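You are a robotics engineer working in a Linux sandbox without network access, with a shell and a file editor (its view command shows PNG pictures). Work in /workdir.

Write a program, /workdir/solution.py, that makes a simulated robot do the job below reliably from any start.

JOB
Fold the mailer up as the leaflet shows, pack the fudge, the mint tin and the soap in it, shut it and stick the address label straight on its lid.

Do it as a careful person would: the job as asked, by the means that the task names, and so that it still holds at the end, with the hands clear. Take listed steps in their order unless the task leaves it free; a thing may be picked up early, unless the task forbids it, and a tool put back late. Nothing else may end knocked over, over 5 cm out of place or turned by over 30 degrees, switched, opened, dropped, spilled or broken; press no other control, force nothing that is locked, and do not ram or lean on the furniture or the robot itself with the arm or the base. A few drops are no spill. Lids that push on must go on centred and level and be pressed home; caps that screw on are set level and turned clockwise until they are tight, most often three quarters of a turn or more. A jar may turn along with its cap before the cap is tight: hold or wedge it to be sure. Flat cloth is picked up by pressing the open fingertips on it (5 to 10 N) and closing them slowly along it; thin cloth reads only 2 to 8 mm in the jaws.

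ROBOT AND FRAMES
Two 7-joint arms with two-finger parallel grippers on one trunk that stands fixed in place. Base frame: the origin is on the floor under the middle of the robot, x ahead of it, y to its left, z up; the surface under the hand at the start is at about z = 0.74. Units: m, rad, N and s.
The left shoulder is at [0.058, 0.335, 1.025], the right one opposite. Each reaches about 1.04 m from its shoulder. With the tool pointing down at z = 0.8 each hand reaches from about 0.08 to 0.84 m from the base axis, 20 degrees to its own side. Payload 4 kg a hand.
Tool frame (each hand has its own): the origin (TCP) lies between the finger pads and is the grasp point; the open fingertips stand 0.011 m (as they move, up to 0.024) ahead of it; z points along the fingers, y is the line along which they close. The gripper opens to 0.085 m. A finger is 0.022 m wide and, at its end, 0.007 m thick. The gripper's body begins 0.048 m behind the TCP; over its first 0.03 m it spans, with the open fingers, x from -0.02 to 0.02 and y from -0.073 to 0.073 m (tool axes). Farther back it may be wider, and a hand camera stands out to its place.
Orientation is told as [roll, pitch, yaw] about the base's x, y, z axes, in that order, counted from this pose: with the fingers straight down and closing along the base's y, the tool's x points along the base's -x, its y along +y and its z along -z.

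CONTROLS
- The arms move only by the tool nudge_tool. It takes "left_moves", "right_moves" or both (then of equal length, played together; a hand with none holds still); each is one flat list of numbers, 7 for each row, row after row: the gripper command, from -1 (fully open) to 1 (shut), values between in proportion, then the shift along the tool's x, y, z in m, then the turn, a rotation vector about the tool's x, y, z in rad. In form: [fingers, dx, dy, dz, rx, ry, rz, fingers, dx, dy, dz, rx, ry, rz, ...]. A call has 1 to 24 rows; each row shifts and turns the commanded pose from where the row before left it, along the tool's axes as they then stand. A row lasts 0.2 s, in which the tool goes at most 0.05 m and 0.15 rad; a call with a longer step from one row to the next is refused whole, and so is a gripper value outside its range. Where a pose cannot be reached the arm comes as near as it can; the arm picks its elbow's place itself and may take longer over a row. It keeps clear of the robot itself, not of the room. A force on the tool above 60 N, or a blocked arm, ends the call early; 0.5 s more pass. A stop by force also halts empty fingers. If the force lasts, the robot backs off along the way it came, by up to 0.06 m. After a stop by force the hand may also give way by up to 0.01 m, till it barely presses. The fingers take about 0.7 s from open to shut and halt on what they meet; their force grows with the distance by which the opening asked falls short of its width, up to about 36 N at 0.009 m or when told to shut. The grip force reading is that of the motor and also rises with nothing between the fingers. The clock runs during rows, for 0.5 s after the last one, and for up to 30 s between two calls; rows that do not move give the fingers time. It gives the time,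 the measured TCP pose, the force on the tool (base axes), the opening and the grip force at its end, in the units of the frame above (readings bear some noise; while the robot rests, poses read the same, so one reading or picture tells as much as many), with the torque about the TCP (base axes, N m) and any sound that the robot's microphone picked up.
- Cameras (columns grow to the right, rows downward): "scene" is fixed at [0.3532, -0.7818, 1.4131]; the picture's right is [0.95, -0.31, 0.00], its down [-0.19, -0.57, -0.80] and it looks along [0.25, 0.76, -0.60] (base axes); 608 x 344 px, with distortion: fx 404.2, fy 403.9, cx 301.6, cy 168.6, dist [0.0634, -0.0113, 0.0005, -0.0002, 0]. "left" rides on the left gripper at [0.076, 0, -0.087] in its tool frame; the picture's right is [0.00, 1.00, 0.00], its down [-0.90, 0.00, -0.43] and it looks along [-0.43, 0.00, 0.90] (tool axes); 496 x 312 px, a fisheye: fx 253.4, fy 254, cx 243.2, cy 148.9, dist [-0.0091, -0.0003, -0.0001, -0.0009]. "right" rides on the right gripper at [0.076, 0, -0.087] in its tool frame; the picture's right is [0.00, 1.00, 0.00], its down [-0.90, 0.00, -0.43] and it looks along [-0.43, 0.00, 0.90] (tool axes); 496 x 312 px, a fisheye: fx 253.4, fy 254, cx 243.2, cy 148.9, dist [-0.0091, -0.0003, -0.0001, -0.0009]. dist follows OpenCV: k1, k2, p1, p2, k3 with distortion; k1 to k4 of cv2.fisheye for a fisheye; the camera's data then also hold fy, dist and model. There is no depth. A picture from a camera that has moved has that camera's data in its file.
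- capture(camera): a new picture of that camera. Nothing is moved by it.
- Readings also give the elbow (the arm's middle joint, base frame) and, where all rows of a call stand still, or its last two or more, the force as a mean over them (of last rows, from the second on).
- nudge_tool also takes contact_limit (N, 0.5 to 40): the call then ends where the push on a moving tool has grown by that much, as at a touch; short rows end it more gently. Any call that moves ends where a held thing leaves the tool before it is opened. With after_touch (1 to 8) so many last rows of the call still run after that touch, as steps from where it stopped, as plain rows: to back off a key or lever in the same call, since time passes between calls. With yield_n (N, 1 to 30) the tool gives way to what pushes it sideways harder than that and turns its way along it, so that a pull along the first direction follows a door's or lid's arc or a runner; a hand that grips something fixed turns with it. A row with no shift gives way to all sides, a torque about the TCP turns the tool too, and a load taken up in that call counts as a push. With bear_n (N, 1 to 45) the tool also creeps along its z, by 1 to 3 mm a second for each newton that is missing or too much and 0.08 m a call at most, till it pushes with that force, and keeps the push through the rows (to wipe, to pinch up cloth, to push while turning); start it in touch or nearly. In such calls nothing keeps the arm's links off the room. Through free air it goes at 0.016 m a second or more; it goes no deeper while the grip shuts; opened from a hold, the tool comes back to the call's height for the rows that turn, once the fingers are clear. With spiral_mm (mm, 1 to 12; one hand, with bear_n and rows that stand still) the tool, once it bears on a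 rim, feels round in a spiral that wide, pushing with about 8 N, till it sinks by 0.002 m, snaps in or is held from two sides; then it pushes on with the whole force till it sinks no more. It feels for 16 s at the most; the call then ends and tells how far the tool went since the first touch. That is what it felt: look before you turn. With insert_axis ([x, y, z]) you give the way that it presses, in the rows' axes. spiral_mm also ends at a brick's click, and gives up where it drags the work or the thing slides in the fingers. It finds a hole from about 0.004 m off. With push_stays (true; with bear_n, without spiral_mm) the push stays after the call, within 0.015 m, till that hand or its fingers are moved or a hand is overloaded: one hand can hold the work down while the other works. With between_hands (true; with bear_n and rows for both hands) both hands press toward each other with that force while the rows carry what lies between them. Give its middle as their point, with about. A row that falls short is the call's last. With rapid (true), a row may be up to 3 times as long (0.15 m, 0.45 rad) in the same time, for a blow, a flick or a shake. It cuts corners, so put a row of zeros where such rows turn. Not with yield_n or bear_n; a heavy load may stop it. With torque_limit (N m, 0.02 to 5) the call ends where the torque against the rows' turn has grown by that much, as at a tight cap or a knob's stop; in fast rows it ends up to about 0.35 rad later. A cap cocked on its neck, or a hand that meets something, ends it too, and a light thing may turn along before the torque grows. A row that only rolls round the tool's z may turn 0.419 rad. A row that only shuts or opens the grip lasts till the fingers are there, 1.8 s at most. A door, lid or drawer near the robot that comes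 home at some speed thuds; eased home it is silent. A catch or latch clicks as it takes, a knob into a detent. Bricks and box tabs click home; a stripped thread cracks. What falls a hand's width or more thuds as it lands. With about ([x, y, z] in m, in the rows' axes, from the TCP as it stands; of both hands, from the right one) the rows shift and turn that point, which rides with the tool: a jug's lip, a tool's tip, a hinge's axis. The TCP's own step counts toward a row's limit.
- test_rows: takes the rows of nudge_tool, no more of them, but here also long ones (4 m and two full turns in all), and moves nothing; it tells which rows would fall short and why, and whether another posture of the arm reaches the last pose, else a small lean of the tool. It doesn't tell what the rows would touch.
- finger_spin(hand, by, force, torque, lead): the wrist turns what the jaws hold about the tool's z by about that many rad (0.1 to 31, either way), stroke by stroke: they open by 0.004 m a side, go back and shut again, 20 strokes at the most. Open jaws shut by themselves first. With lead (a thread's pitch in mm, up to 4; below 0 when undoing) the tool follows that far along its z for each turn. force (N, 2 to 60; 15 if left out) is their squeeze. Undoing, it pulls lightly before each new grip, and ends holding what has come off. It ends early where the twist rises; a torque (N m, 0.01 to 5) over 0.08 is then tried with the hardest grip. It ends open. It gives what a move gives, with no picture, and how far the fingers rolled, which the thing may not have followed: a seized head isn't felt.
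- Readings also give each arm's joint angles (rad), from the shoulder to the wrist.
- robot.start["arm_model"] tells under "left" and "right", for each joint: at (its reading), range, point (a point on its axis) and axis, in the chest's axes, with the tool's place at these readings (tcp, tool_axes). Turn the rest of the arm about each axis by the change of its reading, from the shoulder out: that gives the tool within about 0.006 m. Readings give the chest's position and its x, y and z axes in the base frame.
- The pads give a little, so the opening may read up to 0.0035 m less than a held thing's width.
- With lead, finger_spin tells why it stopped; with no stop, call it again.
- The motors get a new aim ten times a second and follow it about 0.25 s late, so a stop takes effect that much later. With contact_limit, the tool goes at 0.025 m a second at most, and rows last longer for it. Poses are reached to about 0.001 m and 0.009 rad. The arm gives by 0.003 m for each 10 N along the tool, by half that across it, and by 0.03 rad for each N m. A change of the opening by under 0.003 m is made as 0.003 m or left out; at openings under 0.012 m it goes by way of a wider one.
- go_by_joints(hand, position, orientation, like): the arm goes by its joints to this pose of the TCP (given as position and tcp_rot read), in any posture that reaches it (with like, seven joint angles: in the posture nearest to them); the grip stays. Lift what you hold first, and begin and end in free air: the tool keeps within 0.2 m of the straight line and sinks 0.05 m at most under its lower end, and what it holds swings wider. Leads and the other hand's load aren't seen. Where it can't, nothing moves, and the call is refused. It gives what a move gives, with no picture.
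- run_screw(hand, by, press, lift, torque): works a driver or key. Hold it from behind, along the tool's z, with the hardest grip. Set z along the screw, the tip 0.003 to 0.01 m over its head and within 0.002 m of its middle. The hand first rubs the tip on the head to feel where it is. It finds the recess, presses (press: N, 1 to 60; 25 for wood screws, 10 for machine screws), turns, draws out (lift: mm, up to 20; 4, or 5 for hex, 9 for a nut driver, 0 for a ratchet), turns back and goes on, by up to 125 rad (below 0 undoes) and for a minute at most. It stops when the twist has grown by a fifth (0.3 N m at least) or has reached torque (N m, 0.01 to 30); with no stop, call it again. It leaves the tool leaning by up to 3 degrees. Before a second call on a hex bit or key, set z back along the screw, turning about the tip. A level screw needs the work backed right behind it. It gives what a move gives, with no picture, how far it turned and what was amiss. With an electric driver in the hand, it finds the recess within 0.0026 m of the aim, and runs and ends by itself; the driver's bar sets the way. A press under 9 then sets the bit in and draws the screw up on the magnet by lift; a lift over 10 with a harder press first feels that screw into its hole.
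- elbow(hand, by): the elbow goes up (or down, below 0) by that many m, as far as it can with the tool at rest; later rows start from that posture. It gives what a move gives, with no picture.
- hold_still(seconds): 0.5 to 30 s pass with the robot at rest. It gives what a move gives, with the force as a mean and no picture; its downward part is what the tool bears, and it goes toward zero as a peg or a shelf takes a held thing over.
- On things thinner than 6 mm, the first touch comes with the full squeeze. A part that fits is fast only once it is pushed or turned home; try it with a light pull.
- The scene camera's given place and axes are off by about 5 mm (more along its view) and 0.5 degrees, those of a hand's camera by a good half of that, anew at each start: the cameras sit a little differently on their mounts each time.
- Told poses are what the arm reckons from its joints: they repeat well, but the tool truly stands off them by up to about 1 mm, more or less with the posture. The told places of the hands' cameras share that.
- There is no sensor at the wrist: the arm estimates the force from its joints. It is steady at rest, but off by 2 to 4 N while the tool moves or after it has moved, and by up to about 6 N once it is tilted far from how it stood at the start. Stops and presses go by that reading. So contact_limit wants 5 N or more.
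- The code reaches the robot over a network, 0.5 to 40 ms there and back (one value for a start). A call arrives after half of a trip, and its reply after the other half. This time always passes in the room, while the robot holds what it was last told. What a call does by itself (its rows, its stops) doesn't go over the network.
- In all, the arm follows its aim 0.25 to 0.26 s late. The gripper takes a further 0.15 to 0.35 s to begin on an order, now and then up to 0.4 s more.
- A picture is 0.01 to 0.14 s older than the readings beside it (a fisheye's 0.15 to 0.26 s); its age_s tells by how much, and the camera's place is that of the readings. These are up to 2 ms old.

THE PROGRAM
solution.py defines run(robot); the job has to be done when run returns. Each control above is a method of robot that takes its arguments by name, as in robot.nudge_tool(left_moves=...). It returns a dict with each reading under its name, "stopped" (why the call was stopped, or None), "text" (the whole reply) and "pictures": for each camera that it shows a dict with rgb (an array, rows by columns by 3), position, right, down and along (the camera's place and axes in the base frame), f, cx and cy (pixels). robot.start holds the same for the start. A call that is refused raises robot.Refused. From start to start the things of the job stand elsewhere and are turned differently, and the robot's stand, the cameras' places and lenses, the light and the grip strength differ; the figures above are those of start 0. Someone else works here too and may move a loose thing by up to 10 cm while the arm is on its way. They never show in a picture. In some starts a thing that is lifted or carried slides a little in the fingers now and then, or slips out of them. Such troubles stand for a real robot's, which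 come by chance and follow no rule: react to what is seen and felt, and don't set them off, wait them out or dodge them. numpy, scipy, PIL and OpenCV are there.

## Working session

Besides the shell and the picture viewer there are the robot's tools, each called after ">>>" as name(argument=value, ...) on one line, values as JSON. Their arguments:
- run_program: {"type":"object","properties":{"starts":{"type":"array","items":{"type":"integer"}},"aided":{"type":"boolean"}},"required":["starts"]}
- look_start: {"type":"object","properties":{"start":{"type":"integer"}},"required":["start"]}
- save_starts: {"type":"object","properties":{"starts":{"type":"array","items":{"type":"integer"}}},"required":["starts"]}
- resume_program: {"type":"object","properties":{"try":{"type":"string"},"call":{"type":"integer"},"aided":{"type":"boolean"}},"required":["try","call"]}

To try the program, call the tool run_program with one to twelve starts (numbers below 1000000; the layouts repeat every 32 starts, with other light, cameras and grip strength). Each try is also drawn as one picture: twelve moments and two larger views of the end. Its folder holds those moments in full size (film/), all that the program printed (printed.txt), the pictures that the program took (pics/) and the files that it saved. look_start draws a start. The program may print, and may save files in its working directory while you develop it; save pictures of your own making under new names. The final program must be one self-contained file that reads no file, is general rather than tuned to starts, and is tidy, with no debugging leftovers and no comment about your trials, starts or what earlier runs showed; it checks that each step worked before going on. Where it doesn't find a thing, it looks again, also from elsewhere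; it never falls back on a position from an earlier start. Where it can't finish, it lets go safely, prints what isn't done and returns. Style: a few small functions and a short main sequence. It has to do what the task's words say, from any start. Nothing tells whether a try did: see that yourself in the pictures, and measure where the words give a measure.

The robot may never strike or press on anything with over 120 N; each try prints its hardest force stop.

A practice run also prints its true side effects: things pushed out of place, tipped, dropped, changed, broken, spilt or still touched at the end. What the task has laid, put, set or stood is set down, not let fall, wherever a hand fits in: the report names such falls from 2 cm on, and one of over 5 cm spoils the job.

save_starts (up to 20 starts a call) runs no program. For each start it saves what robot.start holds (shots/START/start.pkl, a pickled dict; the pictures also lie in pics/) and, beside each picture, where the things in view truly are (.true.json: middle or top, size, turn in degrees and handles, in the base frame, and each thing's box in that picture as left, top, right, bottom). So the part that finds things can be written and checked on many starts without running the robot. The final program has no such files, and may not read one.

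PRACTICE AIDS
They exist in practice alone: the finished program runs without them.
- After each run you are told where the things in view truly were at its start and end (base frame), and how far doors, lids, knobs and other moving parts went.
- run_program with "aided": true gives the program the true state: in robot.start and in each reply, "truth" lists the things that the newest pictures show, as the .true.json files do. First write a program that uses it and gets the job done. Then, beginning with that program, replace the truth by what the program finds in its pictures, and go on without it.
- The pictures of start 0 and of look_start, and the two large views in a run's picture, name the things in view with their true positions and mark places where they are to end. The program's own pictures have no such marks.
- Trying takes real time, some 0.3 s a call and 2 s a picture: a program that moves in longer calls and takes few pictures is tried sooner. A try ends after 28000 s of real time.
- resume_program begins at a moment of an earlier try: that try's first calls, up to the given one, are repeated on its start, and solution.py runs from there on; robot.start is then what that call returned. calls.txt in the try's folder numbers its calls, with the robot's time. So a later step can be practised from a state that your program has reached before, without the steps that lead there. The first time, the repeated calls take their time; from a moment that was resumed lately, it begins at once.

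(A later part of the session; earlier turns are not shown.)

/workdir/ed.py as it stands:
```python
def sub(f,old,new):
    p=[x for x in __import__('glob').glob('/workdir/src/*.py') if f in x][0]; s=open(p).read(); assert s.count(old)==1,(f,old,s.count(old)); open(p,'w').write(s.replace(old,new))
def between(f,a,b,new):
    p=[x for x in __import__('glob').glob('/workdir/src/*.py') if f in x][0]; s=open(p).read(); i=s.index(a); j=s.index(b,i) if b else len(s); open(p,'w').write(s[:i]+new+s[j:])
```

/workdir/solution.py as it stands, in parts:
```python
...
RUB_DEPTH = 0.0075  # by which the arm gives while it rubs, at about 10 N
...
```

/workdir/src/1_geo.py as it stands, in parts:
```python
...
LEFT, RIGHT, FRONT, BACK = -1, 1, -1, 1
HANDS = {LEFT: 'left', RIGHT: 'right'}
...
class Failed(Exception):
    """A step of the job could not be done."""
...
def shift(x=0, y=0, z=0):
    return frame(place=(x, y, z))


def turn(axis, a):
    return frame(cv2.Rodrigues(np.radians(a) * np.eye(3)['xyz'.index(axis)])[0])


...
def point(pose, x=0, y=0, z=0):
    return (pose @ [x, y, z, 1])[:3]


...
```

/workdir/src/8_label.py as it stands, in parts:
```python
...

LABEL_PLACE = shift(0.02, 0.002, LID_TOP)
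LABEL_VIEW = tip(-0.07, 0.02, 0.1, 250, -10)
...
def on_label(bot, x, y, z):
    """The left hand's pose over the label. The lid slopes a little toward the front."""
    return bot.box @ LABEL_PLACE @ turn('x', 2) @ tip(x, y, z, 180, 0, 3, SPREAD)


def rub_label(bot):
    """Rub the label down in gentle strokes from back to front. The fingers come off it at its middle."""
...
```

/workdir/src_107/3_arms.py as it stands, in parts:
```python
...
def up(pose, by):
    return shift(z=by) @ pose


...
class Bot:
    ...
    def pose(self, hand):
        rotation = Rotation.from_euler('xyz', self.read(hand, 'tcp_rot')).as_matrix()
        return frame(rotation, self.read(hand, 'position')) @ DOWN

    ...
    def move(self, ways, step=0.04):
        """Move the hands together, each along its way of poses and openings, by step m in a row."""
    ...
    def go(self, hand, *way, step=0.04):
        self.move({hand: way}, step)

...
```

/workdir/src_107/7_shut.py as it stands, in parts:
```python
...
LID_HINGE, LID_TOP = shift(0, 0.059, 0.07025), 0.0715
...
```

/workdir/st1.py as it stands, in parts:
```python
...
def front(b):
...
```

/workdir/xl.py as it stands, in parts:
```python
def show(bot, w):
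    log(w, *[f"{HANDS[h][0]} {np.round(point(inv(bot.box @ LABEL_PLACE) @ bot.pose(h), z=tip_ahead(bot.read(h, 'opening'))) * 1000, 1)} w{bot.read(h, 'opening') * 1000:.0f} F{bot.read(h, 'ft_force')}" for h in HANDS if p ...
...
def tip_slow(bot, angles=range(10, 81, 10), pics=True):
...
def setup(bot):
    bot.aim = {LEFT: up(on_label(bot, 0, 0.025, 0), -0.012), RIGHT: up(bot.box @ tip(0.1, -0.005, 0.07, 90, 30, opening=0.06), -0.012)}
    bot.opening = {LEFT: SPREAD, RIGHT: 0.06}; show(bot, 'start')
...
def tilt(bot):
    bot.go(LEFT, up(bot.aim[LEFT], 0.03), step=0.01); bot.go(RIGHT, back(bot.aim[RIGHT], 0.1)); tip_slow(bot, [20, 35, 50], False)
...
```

```bash
cd /workdir && python3 - <<'E'
from ed import *
between('8_','def rub_label','def stick_label','''def rub_label(bot):
    """Rub the label down in gentle strokes from back to front. The fingers come off it at its middle."""
    for x in (0, -0.011, 0.011):
        bot.go(LEFT, on_label(bot, x, 0.03, 0.015), step=0.01)
        bot.go(LEFT, *(on_label(bot, x, y, -RUB_DEPTH) for y in (0.03, -0.04, 0)), step=0.006)
        held_back = point(bot.pose(LEFT))[2] - point(bot.aim[LEFT])[2]
        show(bot, f'   rubbed {held_back * 1000:.1f}')  # DEV
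        bot.go(LEFT, on_label(bot, x, 0, 0.015), step=0.01)
        if held_back < RUB_DEPTH / 4:
            raise Failed('the fingers do not bear on the label')


''')
E
cat > x1.py <<'E'
def STEPS():
    def one(bot):
        setup(bot)
        rub_label(bot)
        tilt(bot)
    return [one]
def withdraw(bot): bot.move({h: [shift(y=-h * 0.25) @ up(bot.aim[h], 0.1) @ turn('y', 0)] for h in HANDS})
E
./mk2 resume=108_start410:579 xl.py x1.py; ls runs/084_start313/*.pkl; head -5 runs/119_start313/log.txt | cut -c1-200
```

```text
1387 lines
runs/084_start313/shots2.pkl
runs/084_start313/state112.pkl
runs/084_start313/state125.pkl
runs/084_start313/state138.pkl
runs/084_start313/state159.pkl
runs/084_start313/state172.pkl
runs/084_start313/state204.pkl
runs/084_start313/state221.pkl
runs/084_start313/state231.pkl
runs/084_start313/state241.pkl
runs/084_start313/state259.pkl
runs/084_start313/state267.pkl
runs/084_start313/state292.pkl
runs/084_start313/state299.pkl
runs/084_start313/state317.pkl
runs/084_start313/state325.pkl
runs/084_start313/state353.pkl
runs/084_start313/state360.pkl
runs/084_start313/state389.pkl
runs/084_start313/state419.pkl
runs/084_start313/state448.pkl
runs/084_start313/state464.pkl
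runs/084_start313/state471.pkl
runs/084_start313/state490.pkl
runs/084_start313/state496.pkl
runs/084_start313/state516.pkl
runs/084_start313/state557.pkl
runs/084_start313/state562.pkl
runs/084_start313/state84.pkl
press1 0 0 r [-17.1   1.9  -1.4] w42 F[1.0, -2.4, 6.3] [([0.533, 0.011, 0.81], -91.0, 2, [0.808, 0.812])] [([0.537, 0.031, 0.808], 91.5)]
20 [('address label', [0.564, 0.007, 0.827], 17, [0.812, 0.842]), ('mailer lid', [0.566, 0.025, 0.825], None, None)]
38 [('address label', [0.678, 0.004, 0.74], 0, [0.74, 0.741]), ('mailer lid', [0.593, 0.024, 0.83], None, None)]
   >> 574 tip_slow:1302 stopped in row 3 (left hand): the held thing left the tool; the commanded pose is now the measured one
let go l [-219.2   -2.7   67.5] w50 F[0.9, 0.4, 1.1] r [179.8  -1.9  68. ] w50 F[1.8, -1.3, 1.7] [([0.678, 0.004, 0.74], -91.0, 0, [0.74, 0.74])] [([0.537, 0.025, 0.808], 91.2)]
```

>>> resume_program(try="108_start410", call=566, aided=true)

```text
start 410: the program ran to its end; ended at 1039 s after 28 calls; force stops 0; side effects: none; picture: runs/120_start410/film.png
truly, at the start (base frame, m): mailer middle [0.606, -0.095, 0.741], turned 7.0 degrees; fudge middle [0.677, 0.324, 0.748], turned 30.0 degrees; mailer inside top [0.605, -0.091, 0.743], turned 7.0 degrees; mint tin middle [0.521, 0.367, 0.748], turned -12.0 degrees; soap middle [0.447, 0.269, 0.748], turned -15.0 degrees; address label middle [0.592, -0.445, 0.816], turned -63.0 degrees; mailer tuck flap middle [0.572, 0.176, 0.741], turned to -0.0 degrees (shut 90.0, open 0.0); mailer left wall top middle [0.436, -0.116, 0.741], turned to 0.0 degrees (shut 90.0, open 0.0); mailer left outer wall middle [0.474, -0.112, 0.741], turned to -0.0 degrees (shut 90.0, open 0.0); mailer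 left inner wall middle [0.399, -0.121, 0.741], turned to 0.0 degrees (shut 90.0, open 0.0); mailer left lid wing middle [0.471, 0.075, 0.741], turned to 0.0 degrees (shut 90.0, open 0.0); mailer left back ear middle [0.474, -0.019, 0.741], turned to 0.0 degrees (shut 90.0, open 0.0); mailer left front ear middle [0.497, -0.202, 0.741], turned to -0.0 degrees (shut 90.0, open 0.0); mailer lid middle [0.583, 0.089, 0.741], turned to -0.0 degrees (shut 90.0, open 0.0); mailer back wall middle [0.594, -0.002, 0.741], turned to -0.0 degrees (shut 90.0, open 0.0); mailer front wall middle [0.617, -0.188, 0.741], turned to 0.0 degrees (shut 90.0, open 0.0)
truly, at the end (base frame, m): address label middle [0.537, -0.002, 0.81], turned -91.0 degrees; label feeder middle [0.622, -0.43, 0.777], turned -63.0 degrees; mailer right wall top middle [0.535, -0.074, 0.81], turned to 90.8 degrees (shut 90.0, open 0.0); mailer left wall top middle [0.538, 0.116, 0.811], turned to 89.7 degrees (shut 90.0, open 0.0); mailer right outer wall middle [0.535, -0.078, 0.776], turned to 89.6 degrees (shut 90.0, open 0.0); mailer left outer wall middle [0.538, 0.119, 0.776], turned to 89.6 degrees (shut 90.0, open 0.0); mailer right inner wall middle [0.535, -0.071, 0.776], turned to 88.6 degrees (shut 90.0, open 0.0); mailer left inner wall middle [0.538, 0.112, 0.777], turned to 89.7 degrees (shut 90.0, open 0.0); mailer left lid wing middle [0.539, 0.108, 0.783], turned to 89.2 degrees (shut 90.0, open 0.0); mailer right lid wing middle [0.537, -0.065, 0.783], turned to 93.3 degrees (shut 90.0, open 0.0)
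truly, parts that move: mailer tuck flap turns from 90 (shut) to 0 (open) degrees: -0 at the start, -0 to 88.2 on the way, 88.2 at the end; mailer left wall top turns from 90 (shut) to 0 (open) degrees: 0 at the start, 0 to 89.9 on the way, 89.7 at the end; mailer left outer wall turns from 90 (shut) to 0 (open) degrees: -0 at the start, -0 to 90.4 on the way, 89.6 at the end; mailer left inner wall turns from 90 (shut) to 0 (open) degrees: 0 at the start, 0 to 89.7 on the way, 89.7 at the end; mailer left lid wing turns from 90 (shut) to 0 (open) degrees: 0 at the start, 0 to 89.2 on the way, 89.2 at the end; mailer left back ear turns from 90 (shut) to 0 (open) degrees: 0 at the start, 0 to 0 on the way, 0 at the end; mailer left front ear turns from 90 (shut) to 0 (open) degrees: -0 at the start, -0 to -0 on the way, -0 at the end; mailer lid turns from 90 (shut) to 0 (open) degrees: -0 at the start, -0 to 91.5 on the way, 91.4 at the end
```

```bash
cd /workdir && ./l3; ./ex 084_start313:562 "exec('with rim_held(bot):\n    bot.go(LEFT, SPREAD, on_label(bot, 0, 0.03, 0.06))\n    rub_label(bot)')"
```

```text
start l [ 0.6 25.4 -0.3] w31 F[-3.1, 2.4, 15.0] [([0.536, 0.0, 0.81], -91.0, 2)] [([0.536, 0.022, 0.808], 91.5)]
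   rubbed 4.1 l [ 1.4 -1.8 -0.9] w30 F[-5.4, 0.3, 6.9] [([0.536, 0.0, 0.81], -91.0, 2)] [([0.536, 0.022, 0.808], 91.5)]
   rubbed 4.2 l [-9.  -2.9 -0.8] w30 F[-5.1, -0.1, 6.5] [([0.536, 0.0, 0.81], -91.0, 2)] [([0.536, 0.022, 0.808], 91.5)]
   rubbed 3.8 l [13.4 -3.1 -1.2] w30 F[-4.5, 0.6, 7.4] [([0.536, 0.0, 0.81], -91.0, 2)] [([0.536, 0.022, 0.808], 91.5)]
20 [('address label', [0.567, -0.002, 0.827], 17), ('mailer lid', [0.566, 0.021, 0.825])]
35 [('address label', [0.59, -0.002, 0.832], 32), ('mailer lid', [0.589, 0.02, 0.83])]
50 [('address label', [0.614, -0.003, 0.83], 48), ('mailer lid', [0.613, 0.02, 0.829])]
let go l [-220.3   -2.5   68.9] w50 F[0.6, 1.3, 1.8] r [180.2  -1.4  69.1] w50 F[0.8, -0.9, 0.4] [([0.537, -0.002, 0.81], -91.0, 2)] [([0.537, 0.021, 0.808], 91.4)]
real 92.38
1386 lines
```

>>> resume_program(try="084_start313", call=562, aided=true)

```text
start 313: the program ran to its end; ended at 1072 s after 29 calls; force stops 0; side effects: none; picture: runs/121_start313/film.png
truly, at the start (base frame, m): mailer middle [0.53, 0.167, 0.741], turned -140.0 degrees; fudge middle [0.514, 0.49, 0.748], turned -5.0 degrees; mailer inside top [0.532, 0.164, 0.743], turned -140.0 degrees; mint tin middle [0.672, 0.433, 0.748], turned -62.0 degrees; soap middle [0.423, 0.365, 0.748], turned -6.0 degrees; address label middle [0.577, -0.295, 0.816], turned -80.0 degrees; mailer right inner wall middle [0.37, 0.033, 0.741], turned to 0.0 degrees (shut 90.0, open 0.0); mailer right wall top middle [0.399, 0.057, 0.741], turned to -0.0 degrees (shut 90.0, open 0.0); mailer right outer wall middle [0.428, 0.081, 0.741], turned to -0.0 degrees (shut 90.0, open 0.0); mailer right back ear middle [0.496, 0.018, 0.741], turned to 0.0 degrees (shut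 90.0, open 0.0); mailer right front ear middle [0.377, 0.159, 0.741], turned to -0.0 degrees (shut 90.0, open 0.0); mailer right lid wing middle [0.563, -0.048, 0.741], turned to 0.0 degrees (shut 90.0, open 0.0); mailer back wall middle [0.59, 0.095, 0.741], turned to -0.0 degrees (shut 90.0, open 0.0); mailer left front ear middle [0.563, 0.315, 0.741], turned to -0.0 degrees (shut 90.0, open 0.0); mailer front wall middle [0.469, 0.238, 0.741], turned to 0.0 degrees (shut 90.0, open 0.0); mailer lid middle [0.649, 0.025, 0.741], turned to -0.0 degrees (shut 90.0, open 0.0)
truly, at the end (base frame, m): address label middle [0.532, 0.006, 0.81], turned -92.0 degrees; label feeder middle [0.61, -0.289, 0.777], turned -80.0 degrees; mailer left wall top middle [0.538, 0.12, 0.811], turned to 85.3 degrees (shut 90.0, open 0.0); mailer right wall top middle [0.533, -0.07, 0.81], turned to 90.5 degrees (shut 90.0, open 0.0); mailer right outer wall middle [0.533, -0.074, 0.776], turned to 89.6 degrees (shut 90.0, open 0.0); mailer left outer wall middle [0.538, 0.123, 0.776], turned to 89.6 degrees (shut 90.0, open 0.0); mailer left inner wall middle [0.538, 0.116, 0.777], turned to 94.1 degrees (shut 90.0, open 0.0); mailer right inner wall middle [0.533, -0.066, 0.776], turned to 88.9 degrees (shut 90.0, open 0.0); mailer left lid wing middle [0.539, 0.112, 0.783], turned to 89.2 degrees (shut 90.0, open 0.0)
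truly, parts that move: mailer right inner wall turns from 90 (shut) to 0 (open) degrees: 0 at the start, 0 to 88.9 on the way, 88.9 at the end; mailer right wall top turns from 90 (shut) to 0 (open) degrees: -0 at the start, -0 to 90.6 on the way, 90.5 at the end; mailer right outer wall turns from 90 (shut) to 0 (open) degrees: -0 at the start, -0 to 90.4 on the way, 89.6 at the end; mailer right back ear turns from 90 (shut) to 0 (open) degrees: 0 at the start, 0 to 0 on the way, 0 at the end; mailer right front ear turns from 90 (shut) to 0 (open) degrees: -0 at the start, -0 to -0 on the way, -0 at the end; mailer right lid wing turns from 90 (shut) to 0 (open) degrees: 0 at the start, 0 to 91.9 on the way, 91.9 at the end; mailer back wall turns from 90 (shut) to 0 (open) degrees: -0 at the start, -0 to -0 on the way, -0 at the end; mailer left front ear turns from 90 (shut) to 0 (open) degrees: -0 at the start, -0 to -0 on the way, -0 at the end
```

```bash
cd /workdir && ./l3
```

```text
   rubbed 4.0 l [ 1.7 -0.9 -1. ] w30 F[-1.9, -2.6, 5.1] [([0.532, 0.005, 0.81], -91.0, 2)] [([0.535, 0.024, 0.808], 91.5)]
   rubbed 4.1 l [-9.9 -1.2 -0.9] w30 F[-4.3, -1.5, 7.9] [([0.532, 0.005, 0.81], -91.0, 2)] [([0.535, 0.024, 0.808], 91.5)]
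   rubbed 4.2 l [12.4 -1.8 -0.8] w30 F[-2.8, -2.7, 8.5] [([0.532, 0.005, 0.81], -91.0, 2)] [([0.535, 0.024, 0.808], 91.5)]
20 [('address label', [0.563, 0.005, 0.828], 17), ('mailer lid', [0.565, 0.024, 0.825])]
38 [('address label', [0.591, 0.004, 0.834], 36), ('mailer lid', [0.593, 0.024, 0.83])]
let go l [-220.3   -1.8   68.7] w50 F[2.1, -1.8, 1.3] r [180.2  -1.9  67.5] w50 F[0.7, 0.2, 1.2] [([0.532, 0.006, 0.81], -92.0, 2)] [([0.536, 0.025, 0.808], 91.3)]
real 97.13
```

```bash
cd /workdir && for d in runs/108_*; do grep -h "label off" $d/log.txt | tail -2 | cut -c1-200; grep -h "rubbed" $d/log.txt | head -1| sed 's/.*\] \[(\[\(0.5[^]]*\)\], \(-[0-9.]*\).*\[(\[\([^]]*\)\].*/   label \1 yaw \2 lid \3/'; done
```

```text
   label off {x:0.5313 y:0.002836 z:-0.0043 yaw:-92.09 agreement:0.8804} [536.5   3.5 811.5] -1.218 [[0.532, 0.003, 0.81], -91.0, 2]
   label off {x:0.5334 y:0.002901 z:-0.0043 yaw:-92.51 agreement:0.9891} [536.5   3.5 811.5] -1.637 [[0.532, 0.003, 0.81], -91.0, 2]
   label 0.532, 0.003, 0.81 yaw -91.0 lid 0.535, 0.024, 0.808
   label off {x:0.5357 y:0.006057 z:-0.0043 yaw:-93.31 agreement:0.8696} [535.3   3.5 811.5] -2.205 [[0.533, 0.005, 0.81], -91.0, 2]
   label off {x:0.5364 y:0.006243 z:-0.0043 yaw:-93.32 agreement:0.9891} [535.3   3.5 811.5] -2.213 [[0.534, 0.005, 0.81], -91.0, 2]
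   label 0.534, 0.005, 0.81 yaw -91.0 lid 0.534, 0.023, 0.808
   label off {x:0.5157 y:0.004993 z:-0.0043 yaw:-94.75 agreement:0.6413} [535.8   2.7 811.5] -2.061 [[0.532, 0.003, 0.81], -93.0, 0]
   label off {x:0.5339 y:0.003839 z:-0.0043 yaw:-94.66 agreement:1} [535.8   2.7 811.5] -1.972 [[0.533, 0.003, 0.81], -93.0, 2]
   label 0.532, 0.003, 0.81 yaw -93.0 lid 0.536, 0.022, 0.808
   label off {x:0.532 y:0.001167 z:-0.0043 yaw:-91.38 agreement:0.8696} [534.1  -0.3 811.5] -1.133 [[0.532, 0.0, 0.81], -90.0, 2]
   label off {x:0.5321 y:-0.001434 z:-0.0043 yaw:-92.19 agreement:0.9891} [534.1  -0.3 811.5] -1.949 [[0.531, -0.003, 0.81], -90.0, 2]
   label 0.533, 0.0, 0.81 yaw -90.0 lid 0.533, 0.021, 0.808
   label off {x:0.5296 y:0.00345 z:-0.0043 yaw:-92.25 agreement:0.8587} [533.2   3.  811.5] -0.6528 [[0.53, 0.003, 0.81], -91.0, 2]
   label off {x:0.5306 y:0.004717 z:-0.0043 yaw:-93.11 agreement:0.9891} [533.2   3.  811.5] -1.509 [[0.53, 0.004, 0.81], -91.0, 2]
   label 0.53, 0.003, 0.81 yaw -91.0 lid 0.533, 0.024, 0.808
   label off {x:0.5314 y:0.003363 z:-0.0043 yaw:-90.32 agreement:0.8696} [536.7   1.9 811.5] -0.3739 [[0.533, 0.002, 0.81], -90.0, 2]
   label off {x:0.533 y:0.002712 z:-0.0043 yaw:-90.91 agreement:1} [536.7   1.9 811.5] -0.9612 [[0.533, 0.002, 0.81], -90.0, 2]
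   label 0.533, 0.002, 0.81 yaw -90.0 lid 0.536, 0.023, 0.808
   label off {x:0.5358 y:0.004284 z:-0.0043 yaw:-91.77 agreement:0.8804} [536.8   2.8 811.5] -1.459 [[0.535, 0.003, 0.81], -90.0, 2]
   label off {x:0.5356 y:0.003666 z:-0.0043 yaw:-91.75 agreement:0.9891} [536.8   2.8 811.5] -1.443 [[0.534, 0.003, 0.81], -90.0, 2]
   label 0.535, 0.003, 0.81 yaw -90.0 lid 0.535, 0.023, 0.808
   label off {x:0.5318 y:0.00536 z:-0.0043 yaw:-91.62 agreement:0.8478} [536.4   3.1 811.5] -0.9951 [[0.532, 0.004, 0.81], -91.0, 2]
   label off {x:0.5335 y:0.005228 z:-0.0043 yaw:-92.52 agreement:1} [536.4   3.1 811.5] -1.896 [[0.532, 0.004, 0.81], -91.0, 2]
   label 0.532, 0.004, 0.81 yaw -91.0 lid 0.535, 0.024, 0.808
   label off {x:0.5332 y:0.004413 z:-0.0043 yaw:-91.42 agreement:0.7717} [537.1   2.4 811.5] -0.6597 [[0.533, 0.004, 0.81], -91.0, 2]
   label off {x:0.5341 y:0.00447 z:-0.0043 yaw:-91.97 agreement:0.9565} [537.1   2.4 811.5] -1.209 [[0.534, 0.004, 0.81], -91.0, 2]
   label 0.534, 0.004, 0.81 yaw -91.0 lid 0.535, 0.023, 0.808
   label off {x:0.5038 y:-0.0006712 z:-0.0043 yaw:-91.16 agreement:0.5978} [533.7   1.1 811.5] 0.9994 [[0.528, -0.001, 0.811], -92.0, 2]
   label off {x:0.5286 y:-0.0005688 z:-0.0043 yaw:-93.52 agreement:1} [533.7   1.1 811.5] -1.366 [[0.528, -0.001, 0.81], -92.0, 2]
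   label 0.528, -0.001, 0.81 yaw -92.0 lid 0.534, 0.021, 0.808
   label off {x:0.5355 y:-0.0003 z:-0.0043 yaw:-92.21 agreement:0.8587} [537.    1.1 811.5] -1.342 [[0.536, 0.0, 0.81], -91.0, 2]
   label off {x:0.5315 y:0.0004471 z:-0.0043 yaw:-93.11 agreement:0.9891} [537.    1.1 811.5] -2.25 [[0.531, 0.001, 0.81], -92.0, 2]
   label 0.536, 0.0, 0.81 yaw -91.0 lid 0.536, 0.022, 0.808
   label off {x:0.5182 y:0.003542 z:-0.0043 yaw:-91.55 agreement:0.7065} [533.5   2.2 811.5] 0.02173 [[0.53, 0.003, 0.81], -92.0, 1]
   label off {x:0.5328 y:0.003078 z:-0.0043 yaw:-93.23 agreement:1} [533.5   2.2 811.5] -1.656 [[0.531, 0.002, 0.81], -91.0, 2]
   label 0.532, 0.002, 0.81 yaw -92.0 lid 0.534, 0.023, 0.808
```

```bash
cd /workdir && python3 - <<'E'
from ed import *
sub('8_','LABEL_PLACE = shift(0.02, 0.002, LID_TOP)','LABEL_PLACE = shift(0.02, 0.004, LID_TOP)')
E
cat > x1.py <<'E'
def STEPS():
    def tip_test(bot): tip_slow(bot, [20, 35, 50], False)
    return [lay_out, fold_tray, pack_goods, shut_mailer, label_mailer, tip_test]
E
./mk2 xl.py x1.py; rm -rf src_122; cp -r src src_122
```

```text
1383 lines
```

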